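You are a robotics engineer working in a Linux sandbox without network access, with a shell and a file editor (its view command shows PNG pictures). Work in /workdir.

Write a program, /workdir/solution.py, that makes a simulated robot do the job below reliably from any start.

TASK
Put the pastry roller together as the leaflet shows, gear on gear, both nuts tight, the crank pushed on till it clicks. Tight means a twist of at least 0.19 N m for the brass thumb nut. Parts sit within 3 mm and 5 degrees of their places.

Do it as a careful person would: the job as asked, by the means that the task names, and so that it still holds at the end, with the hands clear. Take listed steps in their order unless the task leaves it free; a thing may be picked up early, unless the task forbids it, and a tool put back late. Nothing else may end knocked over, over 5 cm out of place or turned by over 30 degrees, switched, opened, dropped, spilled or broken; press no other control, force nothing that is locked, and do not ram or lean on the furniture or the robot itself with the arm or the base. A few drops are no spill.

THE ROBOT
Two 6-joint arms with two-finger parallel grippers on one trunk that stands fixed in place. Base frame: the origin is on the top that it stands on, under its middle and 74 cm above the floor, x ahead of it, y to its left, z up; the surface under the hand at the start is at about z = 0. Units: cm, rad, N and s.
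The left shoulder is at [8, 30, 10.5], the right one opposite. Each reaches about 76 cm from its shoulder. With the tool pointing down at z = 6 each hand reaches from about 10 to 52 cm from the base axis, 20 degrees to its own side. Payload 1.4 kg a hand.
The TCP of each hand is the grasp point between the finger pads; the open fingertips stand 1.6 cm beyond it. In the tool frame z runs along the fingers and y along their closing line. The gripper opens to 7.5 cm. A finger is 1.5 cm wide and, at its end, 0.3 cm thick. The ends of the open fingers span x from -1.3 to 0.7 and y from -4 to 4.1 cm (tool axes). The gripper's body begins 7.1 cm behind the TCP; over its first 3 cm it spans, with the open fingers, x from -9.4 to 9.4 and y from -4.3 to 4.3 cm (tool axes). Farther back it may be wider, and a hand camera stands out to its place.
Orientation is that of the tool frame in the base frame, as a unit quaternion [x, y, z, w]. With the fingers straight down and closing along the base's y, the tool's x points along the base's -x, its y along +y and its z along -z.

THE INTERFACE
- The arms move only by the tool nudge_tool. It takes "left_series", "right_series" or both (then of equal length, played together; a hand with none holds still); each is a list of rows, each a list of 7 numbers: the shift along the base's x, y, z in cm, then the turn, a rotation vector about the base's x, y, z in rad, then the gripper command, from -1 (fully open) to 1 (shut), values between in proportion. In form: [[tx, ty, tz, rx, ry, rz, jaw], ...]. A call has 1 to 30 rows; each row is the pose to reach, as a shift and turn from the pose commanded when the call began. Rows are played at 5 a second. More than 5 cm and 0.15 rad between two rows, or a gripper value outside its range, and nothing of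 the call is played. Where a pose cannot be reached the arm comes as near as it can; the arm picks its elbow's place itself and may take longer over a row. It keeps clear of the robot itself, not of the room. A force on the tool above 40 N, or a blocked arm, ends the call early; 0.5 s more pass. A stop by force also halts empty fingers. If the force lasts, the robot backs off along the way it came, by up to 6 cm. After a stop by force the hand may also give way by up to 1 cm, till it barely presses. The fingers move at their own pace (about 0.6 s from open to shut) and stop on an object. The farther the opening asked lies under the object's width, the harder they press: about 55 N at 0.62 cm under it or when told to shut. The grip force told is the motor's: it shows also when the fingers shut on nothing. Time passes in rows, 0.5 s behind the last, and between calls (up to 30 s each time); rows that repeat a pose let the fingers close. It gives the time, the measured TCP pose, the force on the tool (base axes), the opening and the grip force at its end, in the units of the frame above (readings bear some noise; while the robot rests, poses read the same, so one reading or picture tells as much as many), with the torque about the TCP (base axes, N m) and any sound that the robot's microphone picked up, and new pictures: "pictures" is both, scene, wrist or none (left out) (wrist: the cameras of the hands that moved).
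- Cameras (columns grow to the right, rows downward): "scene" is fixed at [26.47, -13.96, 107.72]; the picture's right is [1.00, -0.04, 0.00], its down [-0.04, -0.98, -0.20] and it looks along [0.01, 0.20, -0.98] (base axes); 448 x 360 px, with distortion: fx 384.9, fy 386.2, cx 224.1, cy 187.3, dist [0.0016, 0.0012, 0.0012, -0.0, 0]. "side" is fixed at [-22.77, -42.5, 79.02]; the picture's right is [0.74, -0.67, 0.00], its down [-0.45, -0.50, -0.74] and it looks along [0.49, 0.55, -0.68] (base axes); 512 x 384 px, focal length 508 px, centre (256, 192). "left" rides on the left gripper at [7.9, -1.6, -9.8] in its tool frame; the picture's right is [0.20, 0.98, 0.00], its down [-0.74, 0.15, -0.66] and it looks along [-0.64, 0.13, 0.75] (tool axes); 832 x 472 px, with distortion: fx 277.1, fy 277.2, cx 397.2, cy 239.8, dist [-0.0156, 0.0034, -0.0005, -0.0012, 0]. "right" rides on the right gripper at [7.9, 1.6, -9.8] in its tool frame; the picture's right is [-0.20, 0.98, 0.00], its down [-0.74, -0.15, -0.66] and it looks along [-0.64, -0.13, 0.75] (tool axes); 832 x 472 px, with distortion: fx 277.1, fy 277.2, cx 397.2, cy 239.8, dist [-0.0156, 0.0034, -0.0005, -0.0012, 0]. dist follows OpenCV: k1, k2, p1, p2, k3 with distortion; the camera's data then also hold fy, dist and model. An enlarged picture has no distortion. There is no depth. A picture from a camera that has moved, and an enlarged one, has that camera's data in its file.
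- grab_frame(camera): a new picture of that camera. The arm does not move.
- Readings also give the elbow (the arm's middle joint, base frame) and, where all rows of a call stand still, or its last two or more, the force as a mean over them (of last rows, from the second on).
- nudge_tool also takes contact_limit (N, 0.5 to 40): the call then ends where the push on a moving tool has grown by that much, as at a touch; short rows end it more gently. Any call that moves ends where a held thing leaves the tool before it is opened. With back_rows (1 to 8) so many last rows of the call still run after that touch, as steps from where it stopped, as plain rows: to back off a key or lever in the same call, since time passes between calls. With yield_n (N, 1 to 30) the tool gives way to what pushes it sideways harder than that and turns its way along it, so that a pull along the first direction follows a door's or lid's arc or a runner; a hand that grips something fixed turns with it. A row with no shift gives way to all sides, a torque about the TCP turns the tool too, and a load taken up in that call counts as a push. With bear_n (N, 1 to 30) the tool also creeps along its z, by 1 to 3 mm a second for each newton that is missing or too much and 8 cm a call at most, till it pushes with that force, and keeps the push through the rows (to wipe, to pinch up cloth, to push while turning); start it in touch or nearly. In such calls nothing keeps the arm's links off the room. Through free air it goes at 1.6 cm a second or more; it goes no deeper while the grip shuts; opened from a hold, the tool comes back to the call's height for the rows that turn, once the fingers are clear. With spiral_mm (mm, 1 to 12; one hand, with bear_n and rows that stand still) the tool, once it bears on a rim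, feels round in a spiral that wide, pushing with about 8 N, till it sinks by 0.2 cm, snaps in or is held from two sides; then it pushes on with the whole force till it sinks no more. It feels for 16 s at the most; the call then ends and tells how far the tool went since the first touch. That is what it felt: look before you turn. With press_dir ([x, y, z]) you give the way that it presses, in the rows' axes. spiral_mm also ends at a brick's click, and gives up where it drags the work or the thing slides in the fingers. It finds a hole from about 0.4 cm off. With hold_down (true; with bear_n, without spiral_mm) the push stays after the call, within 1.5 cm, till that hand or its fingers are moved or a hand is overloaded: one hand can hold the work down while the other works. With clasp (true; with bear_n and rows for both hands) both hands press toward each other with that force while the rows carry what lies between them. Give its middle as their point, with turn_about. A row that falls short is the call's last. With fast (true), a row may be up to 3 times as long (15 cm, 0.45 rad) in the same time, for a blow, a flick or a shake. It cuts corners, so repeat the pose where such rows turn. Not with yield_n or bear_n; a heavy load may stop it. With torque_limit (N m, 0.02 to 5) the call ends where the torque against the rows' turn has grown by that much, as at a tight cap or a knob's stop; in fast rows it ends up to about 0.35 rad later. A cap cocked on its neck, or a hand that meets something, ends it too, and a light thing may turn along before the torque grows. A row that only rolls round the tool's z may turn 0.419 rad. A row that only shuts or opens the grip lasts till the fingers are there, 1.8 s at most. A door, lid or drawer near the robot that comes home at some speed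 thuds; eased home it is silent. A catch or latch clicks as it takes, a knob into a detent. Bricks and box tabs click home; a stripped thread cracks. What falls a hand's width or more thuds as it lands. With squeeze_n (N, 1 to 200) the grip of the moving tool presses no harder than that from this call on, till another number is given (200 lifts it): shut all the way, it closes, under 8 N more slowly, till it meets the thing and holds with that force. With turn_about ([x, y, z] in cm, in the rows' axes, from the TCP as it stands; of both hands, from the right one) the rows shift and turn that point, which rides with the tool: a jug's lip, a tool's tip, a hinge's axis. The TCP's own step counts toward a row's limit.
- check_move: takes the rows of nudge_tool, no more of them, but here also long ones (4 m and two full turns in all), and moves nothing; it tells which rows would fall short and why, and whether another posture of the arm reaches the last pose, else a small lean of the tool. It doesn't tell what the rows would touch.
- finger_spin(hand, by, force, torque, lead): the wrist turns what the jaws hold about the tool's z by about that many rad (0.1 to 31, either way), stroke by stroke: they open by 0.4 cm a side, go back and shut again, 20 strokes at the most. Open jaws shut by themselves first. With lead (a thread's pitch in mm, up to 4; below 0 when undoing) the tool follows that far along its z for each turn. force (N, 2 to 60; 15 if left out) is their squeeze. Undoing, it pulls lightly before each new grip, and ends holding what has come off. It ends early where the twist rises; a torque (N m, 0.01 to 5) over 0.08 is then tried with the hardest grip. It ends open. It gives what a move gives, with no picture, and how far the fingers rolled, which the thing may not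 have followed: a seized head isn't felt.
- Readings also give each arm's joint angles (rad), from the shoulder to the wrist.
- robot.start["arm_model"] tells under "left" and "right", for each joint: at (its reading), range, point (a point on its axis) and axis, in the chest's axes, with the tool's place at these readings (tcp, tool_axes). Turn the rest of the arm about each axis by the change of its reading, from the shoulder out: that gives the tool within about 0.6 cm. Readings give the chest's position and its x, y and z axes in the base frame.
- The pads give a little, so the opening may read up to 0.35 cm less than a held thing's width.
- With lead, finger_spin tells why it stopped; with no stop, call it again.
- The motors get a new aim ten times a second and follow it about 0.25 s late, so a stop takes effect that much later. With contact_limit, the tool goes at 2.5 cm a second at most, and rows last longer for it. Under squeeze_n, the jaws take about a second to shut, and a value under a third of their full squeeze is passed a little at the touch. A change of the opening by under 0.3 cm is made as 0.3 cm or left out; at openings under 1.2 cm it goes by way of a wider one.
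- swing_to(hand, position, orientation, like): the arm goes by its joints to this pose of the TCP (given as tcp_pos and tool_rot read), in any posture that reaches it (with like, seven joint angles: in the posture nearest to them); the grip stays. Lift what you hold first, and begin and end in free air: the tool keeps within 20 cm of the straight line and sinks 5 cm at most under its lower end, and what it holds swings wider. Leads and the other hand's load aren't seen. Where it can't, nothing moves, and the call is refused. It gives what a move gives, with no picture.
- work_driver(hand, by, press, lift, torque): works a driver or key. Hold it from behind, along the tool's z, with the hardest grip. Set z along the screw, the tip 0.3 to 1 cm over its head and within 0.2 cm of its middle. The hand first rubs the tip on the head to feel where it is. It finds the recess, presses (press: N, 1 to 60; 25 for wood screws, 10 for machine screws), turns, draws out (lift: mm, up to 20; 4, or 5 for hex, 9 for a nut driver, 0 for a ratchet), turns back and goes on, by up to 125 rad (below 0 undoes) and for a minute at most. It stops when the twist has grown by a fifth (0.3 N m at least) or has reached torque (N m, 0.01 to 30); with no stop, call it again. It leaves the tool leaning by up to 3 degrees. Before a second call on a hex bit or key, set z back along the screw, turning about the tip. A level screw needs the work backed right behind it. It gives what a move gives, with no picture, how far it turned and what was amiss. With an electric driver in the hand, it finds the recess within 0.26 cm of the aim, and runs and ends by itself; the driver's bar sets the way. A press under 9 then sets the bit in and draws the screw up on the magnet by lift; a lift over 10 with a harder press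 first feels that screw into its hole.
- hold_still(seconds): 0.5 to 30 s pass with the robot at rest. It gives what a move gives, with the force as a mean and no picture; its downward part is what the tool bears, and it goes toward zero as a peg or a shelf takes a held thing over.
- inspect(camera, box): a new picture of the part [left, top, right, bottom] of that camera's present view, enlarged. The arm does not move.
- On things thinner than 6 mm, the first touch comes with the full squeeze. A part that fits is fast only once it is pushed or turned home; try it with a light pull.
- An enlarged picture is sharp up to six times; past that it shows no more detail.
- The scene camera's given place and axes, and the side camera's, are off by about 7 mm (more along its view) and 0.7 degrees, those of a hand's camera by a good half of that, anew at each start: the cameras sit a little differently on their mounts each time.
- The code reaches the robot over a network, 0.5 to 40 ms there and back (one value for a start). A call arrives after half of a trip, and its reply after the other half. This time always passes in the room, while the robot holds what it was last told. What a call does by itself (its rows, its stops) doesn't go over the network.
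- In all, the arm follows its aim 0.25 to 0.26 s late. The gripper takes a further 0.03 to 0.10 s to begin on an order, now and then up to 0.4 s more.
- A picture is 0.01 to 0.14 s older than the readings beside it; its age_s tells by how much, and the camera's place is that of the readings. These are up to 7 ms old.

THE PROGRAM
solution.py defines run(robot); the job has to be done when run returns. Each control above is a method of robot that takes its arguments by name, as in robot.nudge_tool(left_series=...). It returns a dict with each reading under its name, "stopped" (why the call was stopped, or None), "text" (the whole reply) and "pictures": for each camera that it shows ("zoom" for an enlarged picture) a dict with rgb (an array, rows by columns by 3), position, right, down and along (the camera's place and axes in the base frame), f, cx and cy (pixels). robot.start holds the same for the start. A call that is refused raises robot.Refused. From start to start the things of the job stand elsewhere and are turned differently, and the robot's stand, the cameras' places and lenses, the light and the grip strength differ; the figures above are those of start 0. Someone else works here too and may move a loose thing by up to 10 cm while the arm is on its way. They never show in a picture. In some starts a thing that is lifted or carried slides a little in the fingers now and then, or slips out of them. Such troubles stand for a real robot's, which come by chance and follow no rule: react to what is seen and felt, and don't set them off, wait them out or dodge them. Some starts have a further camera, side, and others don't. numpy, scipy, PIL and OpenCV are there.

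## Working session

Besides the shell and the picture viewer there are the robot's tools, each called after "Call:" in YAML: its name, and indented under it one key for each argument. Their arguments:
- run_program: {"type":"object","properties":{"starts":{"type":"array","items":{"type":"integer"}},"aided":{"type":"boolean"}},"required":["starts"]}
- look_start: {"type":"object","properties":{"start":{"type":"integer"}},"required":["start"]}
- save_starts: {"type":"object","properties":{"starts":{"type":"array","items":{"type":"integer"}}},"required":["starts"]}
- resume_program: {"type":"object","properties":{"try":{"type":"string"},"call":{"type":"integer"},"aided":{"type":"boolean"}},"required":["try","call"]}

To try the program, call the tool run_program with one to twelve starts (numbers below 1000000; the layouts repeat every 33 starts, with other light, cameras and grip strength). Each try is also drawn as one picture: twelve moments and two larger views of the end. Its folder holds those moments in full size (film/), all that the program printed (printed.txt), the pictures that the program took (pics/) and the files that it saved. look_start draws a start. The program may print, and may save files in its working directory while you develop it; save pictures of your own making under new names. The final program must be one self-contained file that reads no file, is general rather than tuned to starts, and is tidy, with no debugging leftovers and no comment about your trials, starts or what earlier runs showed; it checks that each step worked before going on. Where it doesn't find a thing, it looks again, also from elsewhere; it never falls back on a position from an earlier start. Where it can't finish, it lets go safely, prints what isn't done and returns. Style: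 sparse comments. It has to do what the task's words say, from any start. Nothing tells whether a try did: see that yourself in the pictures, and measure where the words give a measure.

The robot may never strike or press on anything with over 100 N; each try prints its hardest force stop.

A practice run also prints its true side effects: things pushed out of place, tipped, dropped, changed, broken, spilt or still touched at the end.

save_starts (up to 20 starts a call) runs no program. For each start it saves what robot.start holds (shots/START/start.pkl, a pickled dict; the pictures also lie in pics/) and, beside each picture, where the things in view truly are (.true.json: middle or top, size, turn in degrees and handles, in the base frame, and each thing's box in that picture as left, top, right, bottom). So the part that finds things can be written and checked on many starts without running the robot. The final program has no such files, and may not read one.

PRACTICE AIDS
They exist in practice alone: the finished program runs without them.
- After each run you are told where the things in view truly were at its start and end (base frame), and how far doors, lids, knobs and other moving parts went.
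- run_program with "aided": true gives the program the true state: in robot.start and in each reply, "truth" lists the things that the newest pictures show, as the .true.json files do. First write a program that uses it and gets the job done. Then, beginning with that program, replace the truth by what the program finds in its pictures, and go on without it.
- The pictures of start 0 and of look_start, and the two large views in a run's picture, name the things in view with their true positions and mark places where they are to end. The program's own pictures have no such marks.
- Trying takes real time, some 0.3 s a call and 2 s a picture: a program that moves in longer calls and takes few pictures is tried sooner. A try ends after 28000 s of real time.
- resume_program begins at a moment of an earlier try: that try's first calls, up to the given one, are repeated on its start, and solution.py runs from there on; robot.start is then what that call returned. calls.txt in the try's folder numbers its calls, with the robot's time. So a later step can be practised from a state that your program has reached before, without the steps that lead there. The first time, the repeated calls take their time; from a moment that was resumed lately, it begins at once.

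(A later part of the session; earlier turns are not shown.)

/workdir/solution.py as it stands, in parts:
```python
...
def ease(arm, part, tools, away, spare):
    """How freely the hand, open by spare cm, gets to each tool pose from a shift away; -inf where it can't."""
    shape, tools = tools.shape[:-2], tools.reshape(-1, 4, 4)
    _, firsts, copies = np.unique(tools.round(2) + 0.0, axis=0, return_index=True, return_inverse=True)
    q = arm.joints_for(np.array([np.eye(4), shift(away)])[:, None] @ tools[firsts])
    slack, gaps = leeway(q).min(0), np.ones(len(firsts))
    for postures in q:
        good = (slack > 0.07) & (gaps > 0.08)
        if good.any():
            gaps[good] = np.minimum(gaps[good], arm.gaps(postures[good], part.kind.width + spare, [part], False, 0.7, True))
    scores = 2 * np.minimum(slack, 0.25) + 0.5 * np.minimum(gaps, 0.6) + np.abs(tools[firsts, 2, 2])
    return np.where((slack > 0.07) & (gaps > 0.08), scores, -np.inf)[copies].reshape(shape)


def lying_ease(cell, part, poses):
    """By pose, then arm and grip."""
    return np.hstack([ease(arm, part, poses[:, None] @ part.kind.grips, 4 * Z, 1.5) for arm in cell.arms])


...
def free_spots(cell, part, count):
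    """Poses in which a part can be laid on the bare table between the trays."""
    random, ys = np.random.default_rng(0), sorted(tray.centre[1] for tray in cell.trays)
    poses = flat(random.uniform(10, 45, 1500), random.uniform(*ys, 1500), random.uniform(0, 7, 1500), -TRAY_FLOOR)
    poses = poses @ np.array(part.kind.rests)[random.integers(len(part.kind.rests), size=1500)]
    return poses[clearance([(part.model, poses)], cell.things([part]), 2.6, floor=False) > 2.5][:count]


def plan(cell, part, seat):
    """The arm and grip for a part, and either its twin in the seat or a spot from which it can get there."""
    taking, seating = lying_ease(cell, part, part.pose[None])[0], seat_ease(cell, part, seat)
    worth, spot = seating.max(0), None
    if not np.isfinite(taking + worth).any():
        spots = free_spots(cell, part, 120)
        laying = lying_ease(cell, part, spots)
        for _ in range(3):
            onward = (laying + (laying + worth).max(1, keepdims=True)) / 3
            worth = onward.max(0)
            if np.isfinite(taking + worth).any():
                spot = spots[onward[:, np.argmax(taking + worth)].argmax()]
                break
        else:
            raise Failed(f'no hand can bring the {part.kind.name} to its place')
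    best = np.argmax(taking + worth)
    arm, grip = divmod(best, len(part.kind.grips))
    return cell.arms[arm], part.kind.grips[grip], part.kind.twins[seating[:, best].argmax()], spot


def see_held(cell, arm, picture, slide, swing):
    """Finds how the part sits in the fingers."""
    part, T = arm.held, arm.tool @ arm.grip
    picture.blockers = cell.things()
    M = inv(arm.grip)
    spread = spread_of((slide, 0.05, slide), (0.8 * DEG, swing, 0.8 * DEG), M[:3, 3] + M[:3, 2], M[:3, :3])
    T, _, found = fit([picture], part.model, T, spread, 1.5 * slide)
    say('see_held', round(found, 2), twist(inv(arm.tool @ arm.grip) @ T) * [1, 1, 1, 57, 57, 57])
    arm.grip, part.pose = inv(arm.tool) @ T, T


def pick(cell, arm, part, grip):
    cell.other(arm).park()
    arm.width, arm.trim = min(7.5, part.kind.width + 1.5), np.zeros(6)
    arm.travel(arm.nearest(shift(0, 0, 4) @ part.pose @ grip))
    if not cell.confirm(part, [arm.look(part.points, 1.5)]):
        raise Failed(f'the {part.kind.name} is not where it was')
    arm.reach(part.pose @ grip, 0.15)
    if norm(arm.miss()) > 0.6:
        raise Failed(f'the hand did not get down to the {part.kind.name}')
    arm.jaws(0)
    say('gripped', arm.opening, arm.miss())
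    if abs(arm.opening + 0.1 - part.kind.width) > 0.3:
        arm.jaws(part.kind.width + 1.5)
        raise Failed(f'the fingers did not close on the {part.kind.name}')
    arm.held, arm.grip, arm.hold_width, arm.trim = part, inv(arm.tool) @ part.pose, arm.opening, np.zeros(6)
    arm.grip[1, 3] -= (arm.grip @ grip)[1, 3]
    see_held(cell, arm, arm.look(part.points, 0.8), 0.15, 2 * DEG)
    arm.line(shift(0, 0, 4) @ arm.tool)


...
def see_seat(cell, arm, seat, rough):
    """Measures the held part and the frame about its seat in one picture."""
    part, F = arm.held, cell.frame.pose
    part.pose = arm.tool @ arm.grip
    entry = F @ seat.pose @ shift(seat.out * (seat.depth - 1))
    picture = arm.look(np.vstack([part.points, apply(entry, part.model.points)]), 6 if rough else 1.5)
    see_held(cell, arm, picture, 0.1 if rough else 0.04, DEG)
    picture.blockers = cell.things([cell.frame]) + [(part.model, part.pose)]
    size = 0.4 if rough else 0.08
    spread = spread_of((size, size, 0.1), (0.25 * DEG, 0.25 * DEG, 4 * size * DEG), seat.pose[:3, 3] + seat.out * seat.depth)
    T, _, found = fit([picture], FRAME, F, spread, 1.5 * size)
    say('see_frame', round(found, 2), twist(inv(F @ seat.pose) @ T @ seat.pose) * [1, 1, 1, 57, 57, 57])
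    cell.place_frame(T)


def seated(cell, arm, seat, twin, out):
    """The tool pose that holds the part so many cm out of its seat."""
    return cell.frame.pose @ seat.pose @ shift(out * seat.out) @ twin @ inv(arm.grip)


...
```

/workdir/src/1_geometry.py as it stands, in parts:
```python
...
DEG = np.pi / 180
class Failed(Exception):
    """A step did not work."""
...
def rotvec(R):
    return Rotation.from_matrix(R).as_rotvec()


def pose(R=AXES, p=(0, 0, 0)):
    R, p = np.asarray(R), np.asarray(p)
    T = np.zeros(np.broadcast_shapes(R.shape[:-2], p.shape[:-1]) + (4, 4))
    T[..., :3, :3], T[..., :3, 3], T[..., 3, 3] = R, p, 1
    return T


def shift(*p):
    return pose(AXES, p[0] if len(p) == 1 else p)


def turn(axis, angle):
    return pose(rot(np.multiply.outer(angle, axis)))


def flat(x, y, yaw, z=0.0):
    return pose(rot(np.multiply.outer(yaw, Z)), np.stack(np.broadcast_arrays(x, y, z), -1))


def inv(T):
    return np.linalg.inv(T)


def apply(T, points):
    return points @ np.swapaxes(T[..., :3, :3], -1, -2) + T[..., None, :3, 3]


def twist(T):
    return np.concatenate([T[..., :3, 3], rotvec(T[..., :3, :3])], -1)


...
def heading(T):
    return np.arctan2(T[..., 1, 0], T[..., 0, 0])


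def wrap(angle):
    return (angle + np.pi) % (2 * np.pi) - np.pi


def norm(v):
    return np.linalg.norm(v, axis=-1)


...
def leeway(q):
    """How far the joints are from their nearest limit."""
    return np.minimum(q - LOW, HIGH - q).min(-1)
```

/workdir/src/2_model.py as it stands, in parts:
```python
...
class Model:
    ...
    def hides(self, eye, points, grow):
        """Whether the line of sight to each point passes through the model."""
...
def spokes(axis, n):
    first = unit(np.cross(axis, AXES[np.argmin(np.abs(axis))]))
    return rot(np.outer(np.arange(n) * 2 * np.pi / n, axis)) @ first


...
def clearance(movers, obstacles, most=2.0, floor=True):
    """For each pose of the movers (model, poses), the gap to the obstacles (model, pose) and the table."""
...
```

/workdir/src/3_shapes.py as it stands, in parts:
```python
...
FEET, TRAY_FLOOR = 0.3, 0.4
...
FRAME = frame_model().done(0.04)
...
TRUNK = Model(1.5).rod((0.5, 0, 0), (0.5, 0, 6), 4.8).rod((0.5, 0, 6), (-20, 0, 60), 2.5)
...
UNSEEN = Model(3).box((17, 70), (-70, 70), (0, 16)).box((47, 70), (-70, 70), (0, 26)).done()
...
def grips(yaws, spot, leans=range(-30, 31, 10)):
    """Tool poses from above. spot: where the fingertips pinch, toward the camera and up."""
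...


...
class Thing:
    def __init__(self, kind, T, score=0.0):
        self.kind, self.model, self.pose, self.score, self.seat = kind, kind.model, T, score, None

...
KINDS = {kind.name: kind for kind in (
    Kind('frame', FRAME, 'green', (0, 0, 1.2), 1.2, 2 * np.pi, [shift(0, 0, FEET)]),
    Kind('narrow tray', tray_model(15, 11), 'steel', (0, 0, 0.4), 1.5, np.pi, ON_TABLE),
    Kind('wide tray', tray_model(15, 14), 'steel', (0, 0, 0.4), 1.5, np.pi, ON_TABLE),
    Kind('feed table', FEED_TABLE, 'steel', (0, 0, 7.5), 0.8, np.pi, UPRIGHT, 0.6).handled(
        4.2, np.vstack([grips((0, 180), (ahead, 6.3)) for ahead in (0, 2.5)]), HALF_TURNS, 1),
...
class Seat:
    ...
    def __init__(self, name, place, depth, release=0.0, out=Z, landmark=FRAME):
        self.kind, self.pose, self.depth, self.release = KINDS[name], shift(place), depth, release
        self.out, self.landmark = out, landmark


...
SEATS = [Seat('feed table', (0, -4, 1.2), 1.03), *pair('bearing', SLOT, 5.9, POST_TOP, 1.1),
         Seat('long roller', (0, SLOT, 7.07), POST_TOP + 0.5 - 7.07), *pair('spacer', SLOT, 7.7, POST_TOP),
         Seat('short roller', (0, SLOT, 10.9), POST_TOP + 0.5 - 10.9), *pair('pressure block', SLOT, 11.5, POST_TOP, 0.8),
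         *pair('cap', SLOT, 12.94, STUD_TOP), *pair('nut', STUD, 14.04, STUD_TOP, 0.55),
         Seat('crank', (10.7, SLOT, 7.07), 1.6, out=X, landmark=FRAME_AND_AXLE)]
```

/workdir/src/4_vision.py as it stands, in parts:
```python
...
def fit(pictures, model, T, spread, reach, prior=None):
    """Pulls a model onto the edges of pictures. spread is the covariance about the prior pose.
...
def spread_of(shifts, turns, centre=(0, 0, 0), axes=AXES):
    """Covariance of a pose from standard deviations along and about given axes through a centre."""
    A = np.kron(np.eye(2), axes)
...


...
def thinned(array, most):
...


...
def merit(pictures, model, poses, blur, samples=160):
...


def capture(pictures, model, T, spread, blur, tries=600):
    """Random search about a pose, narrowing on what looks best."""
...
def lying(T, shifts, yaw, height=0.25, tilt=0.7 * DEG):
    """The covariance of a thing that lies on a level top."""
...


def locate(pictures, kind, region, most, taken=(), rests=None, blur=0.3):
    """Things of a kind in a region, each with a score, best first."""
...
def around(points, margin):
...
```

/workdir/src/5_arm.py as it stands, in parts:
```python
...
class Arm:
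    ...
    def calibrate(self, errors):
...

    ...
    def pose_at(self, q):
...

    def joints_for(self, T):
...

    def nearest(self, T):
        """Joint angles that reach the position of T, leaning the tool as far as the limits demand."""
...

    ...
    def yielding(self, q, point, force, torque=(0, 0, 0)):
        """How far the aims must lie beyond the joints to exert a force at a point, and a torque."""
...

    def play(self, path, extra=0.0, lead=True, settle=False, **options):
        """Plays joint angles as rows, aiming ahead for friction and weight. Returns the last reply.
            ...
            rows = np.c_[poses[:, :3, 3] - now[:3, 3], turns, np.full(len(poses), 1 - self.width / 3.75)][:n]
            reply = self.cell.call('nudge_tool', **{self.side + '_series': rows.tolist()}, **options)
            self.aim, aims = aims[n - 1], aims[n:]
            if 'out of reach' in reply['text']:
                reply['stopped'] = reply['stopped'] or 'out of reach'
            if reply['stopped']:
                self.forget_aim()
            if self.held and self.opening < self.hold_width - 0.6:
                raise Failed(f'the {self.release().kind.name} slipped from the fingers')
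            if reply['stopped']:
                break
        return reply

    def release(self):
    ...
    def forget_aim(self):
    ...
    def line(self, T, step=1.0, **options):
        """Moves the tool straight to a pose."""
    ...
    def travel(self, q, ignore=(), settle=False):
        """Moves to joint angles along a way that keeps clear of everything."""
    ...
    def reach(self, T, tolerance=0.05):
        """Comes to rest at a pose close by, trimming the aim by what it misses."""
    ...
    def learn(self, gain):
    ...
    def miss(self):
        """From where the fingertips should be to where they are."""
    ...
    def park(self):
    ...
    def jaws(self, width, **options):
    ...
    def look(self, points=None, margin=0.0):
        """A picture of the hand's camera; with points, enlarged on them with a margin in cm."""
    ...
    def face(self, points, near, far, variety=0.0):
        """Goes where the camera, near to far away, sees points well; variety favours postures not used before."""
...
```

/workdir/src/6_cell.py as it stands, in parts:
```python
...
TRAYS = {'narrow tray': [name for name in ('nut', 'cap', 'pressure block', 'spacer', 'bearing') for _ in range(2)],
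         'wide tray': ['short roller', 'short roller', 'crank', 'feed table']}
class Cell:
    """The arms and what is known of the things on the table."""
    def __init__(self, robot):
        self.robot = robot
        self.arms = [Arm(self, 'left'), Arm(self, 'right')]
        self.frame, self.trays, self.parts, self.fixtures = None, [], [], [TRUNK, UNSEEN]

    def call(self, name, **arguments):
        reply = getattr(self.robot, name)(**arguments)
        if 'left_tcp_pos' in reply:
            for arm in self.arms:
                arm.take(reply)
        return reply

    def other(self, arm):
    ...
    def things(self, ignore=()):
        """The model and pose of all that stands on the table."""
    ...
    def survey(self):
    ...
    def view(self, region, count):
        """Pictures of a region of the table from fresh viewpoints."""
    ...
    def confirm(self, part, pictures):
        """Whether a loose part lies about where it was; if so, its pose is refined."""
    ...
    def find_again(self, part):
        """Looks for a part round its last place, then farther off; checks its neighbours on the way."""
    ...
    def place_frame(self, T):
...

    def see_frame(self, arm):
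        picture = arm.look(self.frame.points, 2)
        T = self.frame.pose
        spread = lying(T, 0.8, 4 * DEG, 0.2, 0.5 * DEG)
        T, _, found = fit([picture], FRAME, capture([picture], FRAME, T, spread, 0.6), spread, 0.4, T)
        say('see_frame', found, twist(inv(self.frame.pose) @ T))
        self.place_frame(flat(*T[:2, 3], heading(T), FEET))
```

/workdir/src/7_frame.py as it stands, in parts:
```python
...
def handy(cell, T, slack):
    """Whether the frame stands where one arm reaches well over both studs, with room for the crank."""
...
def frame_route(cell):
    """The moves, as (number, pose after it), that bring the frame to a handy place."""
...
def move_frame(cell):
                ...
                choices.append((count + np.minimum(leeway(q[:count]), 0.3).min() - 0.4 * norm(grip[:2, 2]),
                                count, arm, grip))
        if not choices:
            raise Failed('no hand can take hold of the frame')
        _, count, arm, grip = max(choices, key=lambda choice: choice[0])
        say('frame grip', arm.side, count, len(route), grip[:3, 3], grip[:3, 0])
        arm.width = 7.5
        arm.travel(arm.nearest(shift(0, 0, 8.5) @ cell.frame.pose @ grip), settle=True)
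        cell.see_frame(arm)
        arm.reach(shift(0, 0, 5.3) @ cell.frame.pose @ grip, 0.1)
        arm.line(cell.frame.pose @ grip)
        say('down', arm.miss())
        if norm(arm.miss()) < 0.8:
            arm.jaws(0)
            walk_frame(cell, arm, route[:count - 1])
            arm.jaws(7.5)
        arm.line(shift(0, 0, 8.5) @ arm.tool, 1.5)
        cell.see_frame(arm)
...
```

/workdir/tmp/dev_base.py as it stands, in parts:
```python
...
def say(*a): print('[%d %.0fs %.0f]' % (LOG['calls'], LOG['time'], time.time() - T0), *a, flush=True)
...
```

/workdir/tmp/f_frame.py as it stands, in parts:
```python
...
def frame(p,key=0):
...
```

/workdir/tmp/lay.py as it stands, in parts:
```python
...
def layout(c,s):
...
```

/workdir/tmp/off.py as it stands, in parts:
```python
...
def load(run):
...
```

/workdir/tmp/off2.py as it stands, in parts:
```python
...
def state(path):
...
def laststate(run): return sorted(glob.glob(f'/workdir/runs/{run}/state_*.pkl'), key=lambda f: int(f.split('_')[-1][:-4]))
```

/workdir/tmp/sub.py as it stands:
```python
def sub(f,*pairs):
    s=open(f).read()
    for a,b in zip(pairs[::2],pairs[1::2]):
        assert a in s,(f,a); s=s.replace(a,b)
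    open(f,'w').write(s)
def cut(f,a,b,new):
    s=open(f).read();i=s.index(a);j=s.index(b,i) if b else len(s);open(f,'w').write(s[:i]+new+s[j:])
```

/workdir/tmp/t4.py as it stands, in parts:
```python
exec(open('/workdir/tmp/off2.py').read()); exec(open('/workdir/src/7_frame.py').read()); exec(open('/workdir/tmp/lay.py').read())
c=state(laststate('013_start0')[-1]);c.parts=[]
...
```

View /workdir/tmp/a.png

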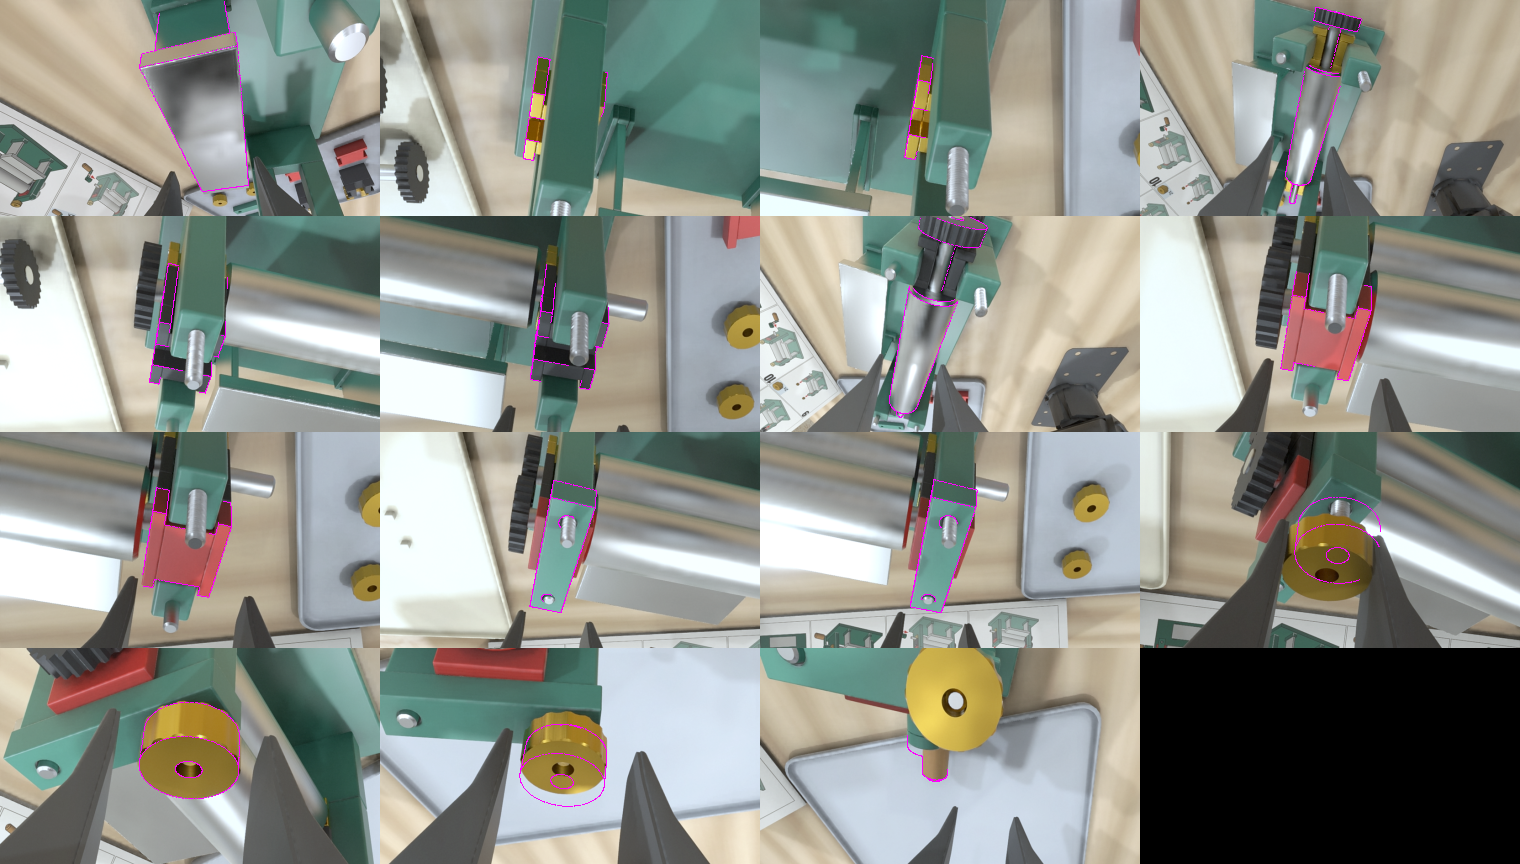

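```bash
cd /workdir && cat > src/8_parts.py <<'E'


# ---------------------------------------------------------- choosing grips

def ease(arm, part, tools, away, spare):
    """How freely the hand, open by spare cm, gets to each tool pose from a shift away; -inf where it can't."""
    shape, tools = tools.shape[:-2], tools.reshape(-1, 4, 4)
    _, firsts, copies = np.unique(tools.round(2) + 0.0, axis=0, return_index=True, return_inverse=True)
    q = arm.joints_for(np.array([np.eye(4), shift(away)])[:, None] @ tools[firsts])
    slack, gaps = leeway(q).min(0), np.ones(len(firsts))
    for postures in q:
        good = (slack > 0.07) & (gaps > 0.08)
        if good.any():
            gaps[good] = np.minimum(gaps[good], arm.gaps(postures[good], part.kind.width + spare, [part], False, 0.7, True))
    scores = 2 * np.minimum(slack, 0.25) + 0.5 * np.minimum(gaps, 0.6) + np.abs(tools[firsts, 2, 2])
    return np.where((slack > 0.07) & (gaps > 0.08), scores, -np.inf)[copies].reshape(shape)


def lying_ease(cell, part, poses):
    """By pose, then arm and grip."""
    return np.hstack([ease(arm, part, poses[:, None] @ part.kind.grips, 4 * Z, 1.5) for arm in cell.arms])


def seat_ease(cell, part, seat):
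    """By twin, then arm and grip; less where the camera would not see the seat's mouth."""
    S, out = cell.frame.pose @ seat.pose, cell.frame.pose[:3, :3] @ seat.out
    tools, mouth, scores = S @ part.kind.twins[:, None] @ part.kind.grips, S[:3, 3] + (seat.depth + 0.4) * out, []
    for arm in cell.arms:
        eyes = (tools @ arm.mount)[..., :3, 3] + seat.depth * out
        blind = np.any([model.hides(apply(inv(T), mouth[None])[0], apply(inv(T), eyes), 0.25)
                        for model, T in cell.things([part])], 0)
        away = (seat.depth - seat.release + 0.5) * out
        scores.append(ease(arm, part, shift(seat.release * out) @ tools, away, 0.7) - 1.5 * blind)
    return np.hstack(scores)


def free_spots(cell, part, count):
    """Poses in which a part can be laid on the bare table between the trays."""
    random, ys = np.random.default_rng(0), sorted(tray.centre[1] for tray in cell.trays)
    poses = flat(random.uniform(10, 45, 1500), random.uniform(*ys, 1500), random.uniform(0, 7, 1500), -TRAY_FLOOR)
    poses = poses @ np.array(part.kind.rests)[random.integers(len(part.kind.rests), size=1500)]
    return poses[clearance([(part.model, poses)], cell.things([part]), 2.6, floor=False) > 2.5][:count]


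def plan(cell, seat):
    """A part for a seat, the arm and grip, and either its twin in the seat or a spot from which it can get there."""
    parts = [part for part in cell.parts if part.kind is seat.kind and part.seat is None]
    taking = np.vstack([lying_ease(cell, part, part.pose[None]) for part in parts])
    part = parts[taking.max(1).argmax()]
    seating = seat_ease(cell, part, seat)
    worth, spot = seating.max(0), None
    if not np.isfinite(taking + worth).any():
        spots = free_spots(cell, part, 120)
        laying = lying_ease(cell, part, spots)
        for _ in range(3):
            onward = (laying + (laying + worth).max(1, keepdims=True)) / 3
            worth = onward.max(0)
            if np.isfinite(taking + worth).any():
                spot = spots[onward[:, np.argmax(taking.max(0) + worth)].argmax()]
                break
        else:
            raise Failed(f'no hand can bring the {part.kind.name} to its place')
    best = np.argmax(taking.max(0) + worth)
    arm, grip = divmod(best, len(part.kind.grips))
    twin = part.kind.twins[seating[:, best].argmax()]
    return parts[taking[:, best].argmax()], cell.arms[arm], part.kind.grips[grip], twin, spot


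# ------------------------------------------------------- taking and laying

def see_held(cell, arm, picture, doubt):
    """Finds how the part sits in the fingers: about as thought, or slid."""
    part, expected, M = arm.held, arm.tool @ arm.grip, inv(arm.grip)
    picture.blockers, best = cell.things(), 0.0
    for slide, swing in ((doubt, 15 * doubt), (0.5, 8), (0.9, 30)):
        spread = spread_of((slide, 0.05, slide), np.array([0.8, swing, 0.8]) * DEG, M[:3, 3] + M[:3, 2], M[:3, :3])
        T = capture([picture], part.model, expected, spread, 0.3, 400) if slide > doubt else expected
        T, _, found = fit([picture], part.model, T, spread, max(0.1, 1.5 * doubt), expected)
        say('see_held', slide, round(found, 2), twist(inv(expected) @ T) * [1, 1, 1, 57, 57, 57])
        if found > 1.15 * best:
            best, part.pose = found, T
        if slide > doubt and best > 0.35:
            break
    if best < 0.2:
        raise Failed(f'the {part.kind.name} cannot be made out in the fingers')
    arm.grip = inv(arm.tool) @ part.pose


def pick(cell, arm, part, grip):
    cell.other(arm).park()
    arm.width, arm.trim = min(7.5, part.kind.width + 1.5), np.zeros(6)
    arm.travel(arm.nearest(shift(0, 0, 4) @ part.pose @ grip))
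    part.lost = True
    if not cell.confirm(part, [arm.look(part.points, 1.5)]):
        raise Failed(f'the {part.kind.name} is not where it was')
    arm.reach(part.pose @ grip, 0.15)
    if norm(arm.miss()) > 0.6:
        raise Failed(f'the hand did not get down to the {part.kind.name}')
    arm.jaws(0)
    say('gripped', arm.opening, arm.miss())
    if abs(arm.opening + 0.1 - part.kind.width) > 0.3:
        arm.jaws(part.kind.width + 1.5)
        raise Failed(f'the fingers did not close on the {part.kind.name}')
    arm.held, arm.grip, arm.hold_width, arm.trim = part, inv(arm.tool) @ part.pose, arm.opening, np.zeros(6)
    arm.grip[1, 3] -= (arm.grip @ grip)[1, 3]
    part.lost = False
    see_held(cell, arm, arm.look(part.points, 0.8), 0.15)
    arm.line(shift(0, 0, 4) @ arm.tool)


def let_go(arm, spare, away):
    arm.release()
    arm.jaws(arm.hold_width + 0.08 + spare)
    arm.trim = np.zeros(6)
    arm.line(shift(away) @ arm.pose_at(arm.goal), 1.2)


def lay_down(cell, arm, spot):
    part = arm.held
    arm.travel(arm.nearest(shift(0, 0, 4) @ spot @ inv(arm.grip)), settle=True)
    arm.learn(0.8)
    see_held(cell, arm, arm.look(apply(arm.tool @ arm.grip, part.model.points), 1.5), 0.1)
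    arm.line(shift(0, 0, -0.2) @ spot @ inv(arm.grip), 0.6, settle=True)
    say('laid', arm.miss())
    let_go(arm, 1.5, 5 * Z)
    part.pose = spot


def put_aside(cell, arm):
    spots = free_spots(cell, arm.held, 300)
    scores = ease(arm, arm.held, spots @ inv(arm.grip), 4 * Z, 1.5)
    if not np.isfinite(scores).any():
        raise Failed(f'there is no place to lay the {arm.held.kind.name}')
    lay_down(cell, arm, spots[scores.argmax()])


def fetch(cell, seat):
    """Takes a part for a seat in a grip that fits there, laying it down for a new grip if need be."""
    for _ in range(5):
        part, arm, grip, twin, spot = plan(cell, seat)
        say('FETCH', part.kind.name, arm.side, grip[:3, 3], grip[:3, 2], rotvec(twin[:3, :3]) / DEG, spot is not None and (spot[:2, 3], heading(spot) / DEG))
        pick(cell, arm, part, grip)
        if spot is None:
            return Fitting(cell, arm, seat, twin)
        lay_down(cell, arm, spot)
    raise Failed(f'the {seat.kind.name} could not be taken')


# ------------------------------------------------------------ fitting parts

def gauge(cell, arm, part, seat, beside):
    """How far a part stands out of its seat, seen against a thing beside it; None if it is not there."""
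    picture = arm.look(apply(cell.frame.pose @ seat.pose, part.model.points), 4)
    picture.blockers = cell.things([beside])
    centre = (inv(beside.pose) @ cell.frame.pose @ seat.pose)[:3, 3]
    B = fit([picture], beside.model, beside.pose, spread_of(0.25, (0.3 * DEG, 0.3 * DEG, DEG), centre), 0.35)[0]
    picture.blockers = [(model, B @ inv(beside.pose) @ T) for model, T in cell.things([part])]
    poses = B @ inv(beside.pose) @ cell.frame.pose @ seat.pose @ part.kind.twins
    home = poses[merit([picture], part.model, poses, 0.4).argmax()]
    spread = spread_of(0.06 + 0.4 * seat.out, (2 + 3 * seat.out) * DEG)
    starts = home, capture([picture], part.model, home, spread, 0.25, 200)
    T, _, found = max((fit([picture], part.model, T, spread, 0.15, home) for T in starts), key=lambda result: result[2])
    say('gauge', part.kind.name, round(found, 2), twist(inv(home) @ T) * [1, 1, 1, 57, 57, 57], (inv(beside.pose) @ B @ shift(centre))[:3, 3] - centre)
    return (inv(home) @ T)[:3, 3] @ seat.out if found > 0.3 else None


class Fitting:
    """Bringing the part in an arm's fingers into its seat."""

    def __init__(self, cell, arm, seat, twin):
        self.cell, self.arm, self.seat, self.twin, self.part = cell, arm, seat, twin, arm.held

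    @property
    def place(self):
        return self.cell.frame.pose @ self.seat.pose

    @property
    def outward(self):
        return self.place[:3, :3] @ self.seat.out

    def tool(self, out):
        """The tool pose that holds the part so many cm out of its seat."""
        return self.place @ shift(np.multiply.outer(out, self.seat.out)) @ self.twin @ inv(self.arm.grip)

    def offset(self):
        return (inv(self.place) @ self.arm.tool @ self.arm.grip)[:3, 3]

    def out(self):
        return self.offset() @ self.seat.out

    def push(self, force):
        """What to add to the aims to push the part inward."""
        return self.arm.yielding(self.arm.goal, self.place[:3, 3], -force * self.outward)

    def see(self, doubt):
        """Measures the held part and the frame about its seat in one picture."""
        cell, arm, seat, part = self.cell, self.arm, self.seat, self.part
        mouth = shift((seat.depth - 1) * self.outward) @ self.place
        picture = arm.look(np.vstack(apply(np.array([mouth, arm.tool @ arm.grip]), part.model.points)), 1 + 12 * doubt)
        see_held(cell, arm, picture, 0.03 + doubt / 6)
        picture.blockers = cell.things([cell.frame]) + [(part.model, part.pose)]
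        spread = spread_of((doubt, doubt, 0.1), np.array([0.25, 0.25, 4 * doubt]) * DEG,
                           (inv(cell.frame.pose) @ mouth)[:3, 3])
        T, _, found = fit([picture], seat.landmark, cell.frame.pose, spread, 1.5 * doubt)
        say('see_frame', round(found, 2), twist(inv(self.place) @ T @ seat.pose) * [1, 1, 1, 57, 57, 57])
        if found > 0.25:
            cell.place_frame(T)
        return found > 0.25

    def lowest(self):
        """How deep the fingers can go with the part and still open."""
        outs = np.linspace(0, self.seat.release + 0.7 * (self.seat.release > 0), 10)
        q = self.arm.joints_for(self.tool(outs))
        gaps = np.where(leeway(q) > 0, self.arm.gaps(q, self.part.kind.width + 0.7, load=False), -1)
        say('lowest', gaps, leeway(q).min())
        if gaps.max() < -0.15:
            raise Failed(f'the {self.part.kind.name} sits badly in the fingers')
        return outs[np.argmax(gaps >= min(0.15, gaps.max()))]

    def enter(self):
        """Lines the part up by sight and brings it into the mouth of its seat, feeling round for it if need be."""
        arm, depth = self.arm, self.seat.depth
        arm.travel(arm.nearest(self.tool(depth + self.seat.wait)), settle=True)
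        arm.learn(0.8)
        if not self.see(0.4):
            raise Failed('the frame is not where it was')
        for _ in range(3):
            self.lowest()
            arm.reach(self.tool(depth + 0.35), 0.3)
            self.see(0.08)
            if norm(np.cross(self.offset(), self.seat.out)) > 0.04:
                arm.reach(self.tool(depth + 0.3))
            say('before', self.offset())
            arm.line(self.tool(depth - 0.8), 0.3)
            for radius in (0.1, 0.2, 0.3, 0.45, 0):
                say('after', self.offset())
                if self.out() < depth - 0.45:
                    return
                circle = shift(radius * spokes(self.outward, 12)) @ self.tool(depth - 0.6)
                arm.play(arm.nearest(circle), self.push(4 * (self.seat.out is not Z)))
            arm.line(self.tool(depth + 0.6))
            self.see(0.2)
        raise Failed(f'the {self.part.kind.name} did not go in')

    def lower(self):
        """Slides the part down its seat as far as the fingers can follow."""
        lowest = self.lowest()
        self.arm.line(self.tool(lowest - 0.2), 0.7)
        for force in (0, 5, 10, None):
            say('seated', lowest, self.offset(), self.arm.reading['force'])
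            if self.out() < lowest + 0.25:
                return
            if force is None:
                self.arm.line(self.tool(self.seat.depth + 1), 0.7)
                raise Failed(f'the {self.part.kind.name} stuck on its way in')
            self.arm.play(self.arm.goal, self.push(force), settle=True)

    def leave(self, spare, height):
        let_go(self.arm, spare, height * Z)
        self.part.seat = self.seat.pose @ self.twin
        self.cell.place_frame(self.cell.frame.pose)

    def check(self, allowed=0.3):
        """Sees that the part is home: looks again if in doubt, and presses it down if it stands proud."""
        cell, arm, part = self.cell, self.arm, self.part
        for attempt in range(5):
            out = gauge(cell, arm, part, self.seat, cell.frame)
            if out is not None and out < allowed:
                return
            if out is not None and attempt % 2 and self.seat.out is Z:
                arm.width = part.kind.width - 0.9
                above = self.tool(self.seat.depth + 3)
                arm.travel(arm.nearest(above))
                arm.line(self.tool(self.seat.release), settle=True)
                arm.line(above)
            else:
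                arm.face(thinned(part.points, 20), 12, 24, 0.3)
        part.seat, part.lost = None, True
        raise Failed(f'the {part.kind.name} is not in its place')

    def set_in(self):
        self.enter()
        self.lower()
        self.leave(0.7, max(2.5, self.seat.depth - self.out() + 2))
        self.check()
E
cat > src/9_fasten.py <<'E'


# ----------------------------------------------------------- nuts and crank

NUT_HOLD = shift(0, 0, 0.25) @ KINDS['nut'].grips[0]
SEATED_TWIST, TIGHT_TWIST = 0.17, 0.45  # N m as read, with the wrist's own friction


def swing(arm, T):
    """The yaws of the longest clockwise stroke about a nut's seat."""
    yaws = np.arange(360, -360, -4) * DEG
    good = leeway(arm.joints_for(T @ turn(Z, yaws) @ NUT_HOLD)) > 0.05
    runs = [list(run) for reached, run in itertools.groupby(range(len(yaws)), good.__getitem__) if reached]
    run = max(runs, key=len, default=[])
    if len(run) < 10:
        raise Failed('the hand cannot turn the nut')
    return np.linspace(yaws[run[0]], yaws[run[-1]], len(run) // 5 + 2)


def draw_tight(arm, T, yaws):
    """Turns a seated nut with the full grip until the twist is well over what is asked."""
    arm.jaws(0)
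    yaw, felt = yaws[0], [0, 0]
    while yaw > yaws[-1] + 0.2:
        yaw -= np.clip(0.5 * (TIGHT_TWIST - felt[-1]), 0.03, 0.2)
        arm.play(arm.nearest(T @ turn(Z, yaw) @ NUT_HOLD), lead=False)
        felt.append(arm.reading['wrist_torque'][2])
        say('tight', (yaws[0] - yaw) / DEG, arm.reading['wrist_torque'], arm.opening)
        if np.mean(felt[-2:]) > TIGHT_TWIST:
            return True
    return False


def screw_on(fitting):
    """Sets a nut on its stud, runs it down with a grip that slips when it seats, and draws it tight."""
    cell, seat, nut = fitting.cell, fitting.seat, fitting.part
    fitting.enter()
    fitting.arm.line(fitting.tool(seat.release - 0.3), 0.5)
    say('on stud', fitting.offset())
    fitting.leave(1.1, 2.5)
    fitting.check(seat.depth)
    T, width, arm = fitting.place, nut.kind.width, fitting.arm
    cap = min((part for part in cell.parts if part.kind.name == 'cap'), key=lambda part: norm(part.centre - T[:3, 3]))
    yaws = swing(arm, T)
    back, forth = (arm.nearest(T @ shift(0, 0, z) @ turn(Z, yaws) @ NUT_HOLD) for z in (0, -0.15))
    arm.width = width + 1.1
    arm.travel(arm.nearest(shift(0, 0, 2.5) @ arm.pose_at(back[0])))
    arm.line(arm.pose_at(back[0]), settle=True)
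    arm.learn(0.8)
    felt, tight = 0, False
    for _ in range(45):
        if felt < SEATED_TWIST:
            arm.width = width - 0.35
            arm.play([arm.goal, *forth[1:]], fast=True)
            felt = arm.reading['wrist_torque'][2]
            say('stroke', arm.reading['wrist_torque'], arm.reading['finger_force'], arm.opening, arm.miss(), (arm.goal - arm.q)[5])
        elif (gauge(cell, arm, nut, seat, cap) or 0) > 0.3:
            felt = 0
        elif tight := draw_tight(arm, T, yaws):
            break
        arm.width = width + 1.1
        arm.play([arm.goal, *back[np.argmin(norm(back - arm.goal))::-1]], fast=True)
    arm.jaws(width + 1.1)
    arm.line(shift(0, 0, 3) @ arm.tool)
    if not tight:
        raise Failed('the nut did not get tight')


def push_on(fitting):
    """Pushes the crank along its axle, harder step by step, until it clicks."""
    arm, cell = fitting.arm, fitting.cell
    fitting.enter()
    cell.sounds = ''
    arm.line(fitting.tool(0), 0.3)
    for force in range(4, 37, 4):
        arm.play([arm.goal] * 2, fitting.push(force), lead=False)
        say('push', force, fitting.offset(), arm.reading['force'], arm.opening)
        clicked = 'snap' in cell.sounds or 'click' in cell.sounds
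        if clicked or fitting.out() < -2.5:
            break
    arm.play([arm.goal] * 2)
    if not clicked:
        arm.line(fitting.tool(fitting.seat.depth + 1), 0.5)
        raise Failed('the crank did not click')
    fitting.leave(1.2, 4)
    fitting.check(0.45)


# ------------------------------------------------------------------ the job

def recover(cell):
    """Frees the hands after a mishap and finds out anew where things are."""
    for arm in cell.arms:
        arm.forget_aim()
        if not arm.held:
            arm.jaws(max(arm.width, 2))
        if arm.tool[2, 3] < 20:
            arm.line(shift(0, 0, min(10, 21 - arm.tool[2, 3])) @ arm.tool, 1.5)
    cell.find_frame()
    for arm in cell.arms:
        if arm.held:
            put_aside(cell, arm)
    for part in [part for part in cell.parts if part.lost]:
        cell.find_again(part)


def mount(cell, seat):
    finish = {'nut': screw_on, 'crank': push_on}.get(seat.kind.name, Fitting.set_in)
    for attempt in range(6):
        try:
            if attempt:
                recover(cell)
            return finish(fetch(cell, seat))
        except Failed as trouble:
            print(f'Mishap: {trouble}.')
    raise Failed(f'the {seat.kind.name} could not be mounted')


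def run(robot):
    cell, left = Cell(robot), list(SEATS)
    try:
        cell.survey()
        move_frame(cell)
        while left:
            mount(cell, left[0])
            left.pop(0)
        print('The pastry roller is put together.')
    except Failed as trouble:
        print(f'Stopped: {trouble}. Not done: {", ".join(seat.kind.name for seat in left)}.')
    for arm in cell.arms:
        try:
            if arm.held:
                put_aside(cell, arm)
            arm.park()
        except Failed as trouble:
            print(f'The {arm.side} hand stays where it is: {trouble}.')
E
cat > tmp/e1.py <<'E'
exec(open('/workdir/tmp/sub.py').read())
sub('src/3_shapes.py',"self.kind, self.model, self.pose, self.score, self.seat = kind, kind.model, T, score, None","self.kind, self.model, self.pose, self.score = kind, kind.model, T, score\n        self.seat, self.lost = None, False",
"        self.out, self.landmark = out, landmark\n","        self.out, self.landmark, self.wait = out, landmark, 3.4 if self.kind.width == 2.7 else 1.5\n")
sub('src/5_arm.py',"""                raise Failed(f'the {self.release().kind.name} slipped from the fingers')""","""                self.held.lost = True
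                raise Failed(f'the {self.release().kind.name} slipped from the fingers')""")
f='src/6_cell.py'
sub(f,"""        self.frame, self.trays, self.parts, self.fixtures = None, [], [], [TRUNK, UNSEEN]
""","""        self.frame, self.trays, self.parts, self.fixtures = None, [], [], [TRUNK, UNSEEN]
        self.sounds = ''
""","""        if 'left_tcp_pos' in reply:""","""        self.sounds += str(reply.get('heard', ''))
        if 'left_tcp_pos' in reply:""")
cut(f,"    def see_frame(self, arm):",None,'''    def see_frame(self, pictures):
        """Whether the frame stands about where it was; if so, its pose is refined."""
        for picture in pictures:
            picture.blockers = self.things([self.frame])
        T = self.frame.pose
        spread = lying(T, 0.8, 4 * DEG, 0.2, 0.5 * DEG)
        T, _, found = fit(pictures, FRAME, capture(pictures, FRAME, T, spread, 0.6), spread, 0.4, T)
        say('see_frame', found, twist(inv(self.frame.pose) @ T))
        if found > 0.3:
            self.place_frame(flat(*T[:2, 3], heading(T), FEET))
        return found > 0.3

    def find_frame(self):
        last = self.frame.pose
        for margin in (0, 8, 14):
            region = around(apply(last, FRAME.points), margin)
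            pictures = self.view(region, 2 if margin else 1)
            others = [thing.pose for thing in locate(pictures, KINDS['frame'], region, 3)] if margin else []
            for T in others + [last]:
                self.place_frame(T)
                if self.see_frame(pictures):
                    return
        raise Failed('the frame was not found again')
''')
sub('src/7_frame.py',"""        cell.see_frame(arm)
        arm.reach(""","""        if not cell.see_frame([arm.look(cell.frame.points, 2)]):
            cell.find_frame()
            continue
        arm.reach(""","""        cell.see_frame(arm)
        say(""","""        if not cell.see_frame([arm.look(cell.frame.points, 2)]):
            cell.find_frame()
        say(""")
E
python tmp/e1.py && cat > tmp/t9.py <<'E'
exec(open('/workdir/tmp/off2.py').read()); exec(open('/workdir/tmp/lay.py').read())
import json
t=sum([json.load(open(f))['things'] for f in glob.glob(f'/workdir/shots/3/pics/*.true.json')],[])
seen=set()
for x in t:
    k=(x['name'],tuple(x['centre']))
    if k not in seen: seen.add(k); print({a:b for a,b in x.items() if a!='box'})
c=state(laststate('013_start0')[-1])
for p in c.parts: print(p.kind.name,p.pose[:3,3],heading(p.pose)/DEG,p.centre,p.pose[2,2])
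t=sum([json.load(open(f))['things'] for f in glob.glob(f'/workdir/shots/0/pics/*.true.json')],[])
seen=set()
for x in t:
    k=(x['name'],tuple(x['centre']))
    if k not in seen: seen.add(k); print(x['name'],x['centre'],x['yaw'])
E
python tmp/t9.py
```

```text
{'name': 'dough roller frame', 'centre': [32.0, 10.5, 7.8], 'size': [21.0, 14.0, 15.6], 'yaw': 144.0, 'tilt': 0, 'foot_top_z': [0.0, 15.6]}
{'name': 'brass bearing', 'centre': [24.0, 43.4, 1.3], 'size': [2.7, 3.4, 1.8], 'yaw': -90.0, 'tilt': 0, 'foot_top_z': [0.4, 2.2]}
{'name': 'brass bearing', 'centre': [30.8, 43.4, 1.3], 'size': [2.7, 3.4, 1.8], 'yaw': -90.0, 'tilt': 0, 'foot_top_z': [0.4, 2.2]}
{'name': 'spacer block', 'centre': [24.0, 37.0, 2.3], 'size': [2.7, 3.4, 3.8], 'yaw': -90.0, 'tilt': 0, 'foot_top_z': [0.4, 4.2]}
{'name': 'spacer block', 'centre': [30.8, 37.0, 2.3], 'size': [2.7, 3.4, 3.8], 'yaw': -90.0, 'tilt': 0, 'foot_top_z': [0.4, 4.2]}
{'name': 'pressure block', 'centre': [24.0, 30.6, 1.1], 'size': [2.7, 3.4, 1.4], 'yaw': -90.0, 'tilt': 0, 'foot_top_z': [0.4, 1.9]}
{'name': 'pressure block', 'centre': [30.8, 30.6, 1.1], 'size': [2.7, 3.4, 1.4], 'yaw': -90.0, 'tilt': 0, 'foot_top_z': [0.4, 1.9]}
{'name': 'long-axle roller', 'centre': [30.4, -21.8, 2.3], 'size': [3.6, 3.6, 23.4], 'yaw': -173.0, 'tilt': 90, 'foot_top_z': [0.5, 4.1]}
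{'name': 'short-axle roller', 'centre': [23.4, -21.5, 2.3], 'size': [3.6, 3.6, 21.0], 'yaw': -173.0, 'tilt': 90, 'foot_top_z': [0.4, 4.1]}
{'name': 'feed table', 'centre': [40.2, -15.0, 4.2], 'size': [12.0, 4.2, 7.5], 'yaw': -83.0, 'tilt': 0, 'foot_top_z': [0.4, 7.9]}
{'name': 'cheek cap', 'centre': [41.5, 43.6, 1.0], 'size': [1.8, 7.0, 1.1], 'yaw': -90.0, 'tilt': 0, 'foot_top_z': [0.4, 1.5]}
{'name': 'cheek cap', 'centre': [41.5, 37.8, 1.0], 'size': [1.8, 7.0, 1.1], 'yaw': -90.0, 'tilt': 0, 'foot_top_z': [0.4, 1.5]}
{'name': 'crank', 'centre': [41.0, -28.0, 1.5], 'size': [6.6, 2.2, 7.0], 'yaw': 7.0, 'tilt': 90, 'foot_top_z': [0.4, 2.6]}
{'name': 'brass thumb nut', 'centre': [38.0, 31.0, 1.2], 'size': [2.6, 2.6, 1.6], 'yaw': -90.0, 'tilt': 0, 'foot_top_z': [0.4, 2.0]}
{'name': 'brass thumb nut', 'centre': [44.5, 31.0, 1.2], 'size': [2.6, 2.6, 1.6], 'yaw': -90.0, 'tilt': 0, 'foot_top_z': [0.4, 2.0]}
{'name': 'grey tray', 'centre': [34.5, 37.0, 0.6], 'size': [22.0, 30.0, 1.2], 'yaw': -90.0, 'tilt': 0, 'foot_top_z': [0.0, 1.2]}
long roller [ 30.83  -17.189   2.221] -98.0798201868965 [ 30.733 -17.872   2.228] 0.9999440421724158
short roller [ 23.741 -16.127   2.094] -99.13919435189197 [ 23.822 -15.623   2.094] 0.9999964734069576
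crank [ 37.563 -22.825   1.335] -98.275647696726 [ 39.238 -26.626   1.357] 0.9999712622754203
feed table [ 41.776 -13.634  -0.002] 78.856543208222 [ 41.78  -13.655   3.748] 0.9999836228899959
nut [38.082 31.494  0.094] -2.6215395864269664 [38.081 31.493  0.894] 0.9999990625652821
nut [44.592 31.499  0.085] -1.4346026066388913 [44.592 31.502  0.885] 0.9999925148257813
cap [41.57  38.307  0.067] 90.28343171373042 [41.569 38.307  0.617] 0.9999974767968333
cap [41.52  44.085  0.133] 90.2212760330927 [41.519 44.084  0.683] 0.999995084830541
pressure block [30.9   31.049  0.127] 90.41876030381512 [30.903 31.05   0.847] 0.9999852951260734
pressure block [24.113 31.019  0.136] 90.37592378464856 [24.116 31.018  0.856] 0.9999933277545725
spacer [24.071 37.418  0.125] 90.41030715447144 [24.077 37.414  2.025] 0.999991472180878
spacer [30.859 37.443  0.138] 90.19455141941008 [30.865 37.438  2.038] 0.99999209483967
bearing [24.053 43.776  0.154] 90.54517668406247 [24.059 43.778  1.054] 0.9999769114578511
bearing [30.823 43.833  0.132] 90.49470850918037 [30.824 43.829  1.032] 0.9999837818441693
dough roller frame [37.4, 11.5, 7.8] -179.0
brass bearing [24.0, 43.4, 1.3] -90.0
brass bearing [30.8, 43.4, 1.3] -90.0
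spacer block [24.0, 37.0, 2.3] -90.0
spacer block [30.8, 37.0, 2.3] -90.0
pressure block [24.0, 30.6, 1.1] -90.0
pressure block [30.8, 30.6, 1.1] -90.0
long-axle roller [30.3, -18.1, 2.3] 172.0
short-axle roller [23.5, -15.9, 2.3] 171.0
feed table [41.5, -14.1, 4.2] -98.0
cheek cap [41.5, 43.6, 1.0] -90.0
cheek cap [41.5, 37.8, 1.0] -90.0
crank [38.8, -26.9, 1.5] -8.0
brass thumb nut [38.0, 31.0, 1.2] -90.0
brass thumb nut [44.5, 31.0, 1.2] -90.0
grey tray [34.5, 37.0, 0.6] -90.0
```

```bash
cd /workdir && cat > tmp/lay2.py <<'E'
exec(open('/workdir/tmp/lay.py').read())
def things(s):
    t=sum([json.load(open(f))['things'] for f in glob.glob(f'/workdir/shots/{s}/pics/*.true.json')],[]);o=[]
    for x in t:
        if not any(y['name']==x['name'] and y['centre']==x['centre'] for y in o): o.append(x)
    return o
NM={'brass bearing':('bearing',0),'spacer block':('spacer',0),'pressure block':('pressure block',0),'long-axle roller':('long roller',90),'short-axle roller':('short roller',90),'feed table':('feed table',0),'cheek cap':('cap',0),'crank':('crank',-90),'brass thumb nut':('nut',0)}
def mk(x):
    n,o=NM[x['name']];k=KINDS[n];T=flat(0,0,(x['yaw']+o)*DEG)@k.rests[0]
    T[:2,3]=np.array(x['centre'][:2])-T[:2,:3]@k.model.centre;return Thing(k,T)
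def fill(c,s):
    d,dy=layout(c,s);c.parts=[mk(x) for x in things(s) if x['name'] in NM];miss=[]
    for x in things(0):
        if x['name'] in NM:
            p=mk(x);two=p.kind.name in TRAYS['narrow tray']
            if two: p.pose=c.trays[1].pose@inv(flat(34.5,37,0))@p.pose if abs(wrap(heading(c.trays[1].pose)))<1 else c.trays[1].pose@inv(flat(34.5,37,np.pi))@p.pose
            else: p.pose=shift(0,dy,0)@p.pose
            same=[q for q in c.parts if q.kind is p.kind]
            if len(same)<1+two and not any(norm(q.centre-p.centre)<2.5 for q in same): c.parts.append(p);miss.append(p.kind.name[:4])
    return miss
E
cat > tmp/t9.py <<'E'
exec(open('/workdir/tmp/off2.py').read()); exec(open('/workdir/tmp/lay2.py').read())
say=lambda *a:0
c=state(laststate('026_start0')[0])
for a in c.arms: a.held=None;a.calibrate(np.zeros(18));a.q=a.goal=a.parked.copy()
for s in range(int(sys.argv[1]),33,2):
    t0=time.time();miss=fill(c,s)
    r=[] if handy(c,c.frame.pose,5) else frame_route(c)
    if r: c.frame.pose=r[-1][1]
    c.frame.pose=flat(*c.frame.pose[:2,3],heading(c.frame.pose),FEET)
    out=''
    for seat in SEATS:
        try:
            for n in range(5):
                part,arm,grip,twin,spot=plan(c,seat)
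                out+=arm.side[0]
                if spot is None: break
                part.pose=spot
            if seat.kind.name=='nut': y=swing(arm,c.frame.pose@seat.pose);out+='%d'%((y[0]-y[-1])/DEG)
        except Failed as e:
            out+='FAIL';part=[p for p in c.parts if p.kind is seat.kind and p.seat is None][0];twin=np.eye(4)
        part.seat=seat.pose@twin;c.place_frame(c.frame.pose);out+=' '
    print(s,c.frame.pose[:2,3].round(),round(heading(c.frame.pose)/DEG),len(r),out,len(miss),round(time.time()-t0),flush=True)
E
export OMP_NUM_THREADS=1; (python tmp/t9.py 0 > tmp/f0.log 2>&1 &  python tmp/t9.py 1 > tmp/f1.log 2>&1; wait); sort -n tmp/f0.log tmp/f1.log
```

```text
0 [30. 11.] 61 26 r l l l l ll l l ll l l l168 l172 rl  0 6
1 [20.  4.] 14 17 r l l r l ll r l lr l l l167 l167 r  0 3
2 [28.  9.] 47 0 r l l r l ll l l ll l l l168 l167 r  0 3
3 [22.  6.] 48 17 r l l r l ll r l ll l l l167 l167 r  0 4
4 [26.  8.] 27 27 r l l l l ll l l ll l l l167 l167 r  0 5
5 [ 25. -23.] -56 3 r r r r r r r r r r lr r172 r172 r  0 2
6 [34. 20.] 61 8 r l l l l l l l l l l l171 l172 rl  0 2
7 [ 32. -20.] 117 7 r r r r r r r r r r lr r168 r168 r  0 3
8 [29. 12.] 46 10 r l l l l ll l l ll l l l172 l172 r  0 4
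9 [27.  9.] 57 15 r l l r l ll rl l ll l l l168 l167 r  0 5
10 [24.  7.] 22 11 r l l r l ll l l ll l l l163 l171 r  0 3
11 [17.  3.] 7 18 r l l r l ll r l lr l l l167 l167 r  0 3
12 [ 31. -19.] 113 8 r r r r r r r r lr r r r168 r168 r  0 3
13 [27.  9.] 31 11 r l l l l ll l l ll l l l167 l167 r  0 4
14 [25.  8.] 29 19 r l l l l ll l l ll l l l167 l171 r  1 4
15 [ 26. -21.] -54 3 r r r r r r r r r r lr r172 r168 r  0 2
16 [29.  9.] 39 6 r l l l l ll l l ll l l l171 l168 r  0 4
17 [24.  9.] 33 11 r l l l l ll r l ll l l l164 l172 r  0 3
18 [ 34. -20.] 123 4 r r r r r r r r r r r r171 r171 r  0 1
19 [28. 10.] 36 14 r l l l l ll l l ll l l l167 l168 r  0 4
20 [ 20. -14.] -22 7 r r r r r r r r r r r r167 r167 r  0 1
21 [27. 11.] 61 20 r l l l l ll l l ll l l l171 l167 r  0 4
22 [26.  9.] 58 7 r l l FAIL l ll l l ll l l l171 l167 r  0 4
23 [29.  9.] 44 7 r l l l l ll l l ll l l l168 l168 r  0 4
24 [29. 11.] 65 22 r l l rl l ll l l ll l l l167 l167 rl  0 7
25 [20.  5.] 19 23 r l l r l ll l l ll l l l167 l168 r  0 4
26 [31. 11.] 67 0 r l l rl l ll l l ll l l l164 l171 rl  0 5
27 [ 25. -19.] -52 3 r r r r r r r r r r r r172 r172 r  0 1
28 [30. 10.] 59 29 r l l rl l ll l l ll l l l168 l172 rl  0 7
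29 [ 25. -19.] -58 4 r r r r r r r r r r lr r172 r171 r  0 2
30 [28. 11.] 60 10 r l l rl l ll l l ll l l l168 l167 r  0 4
31 [27. 10.] 60 6 r l l FAIL l ll l l ll l l l171 l163 r  0 4
32 [27.  9.] 27 5 r l l r l ll l l ll l l l167 l171 r  0 3
```

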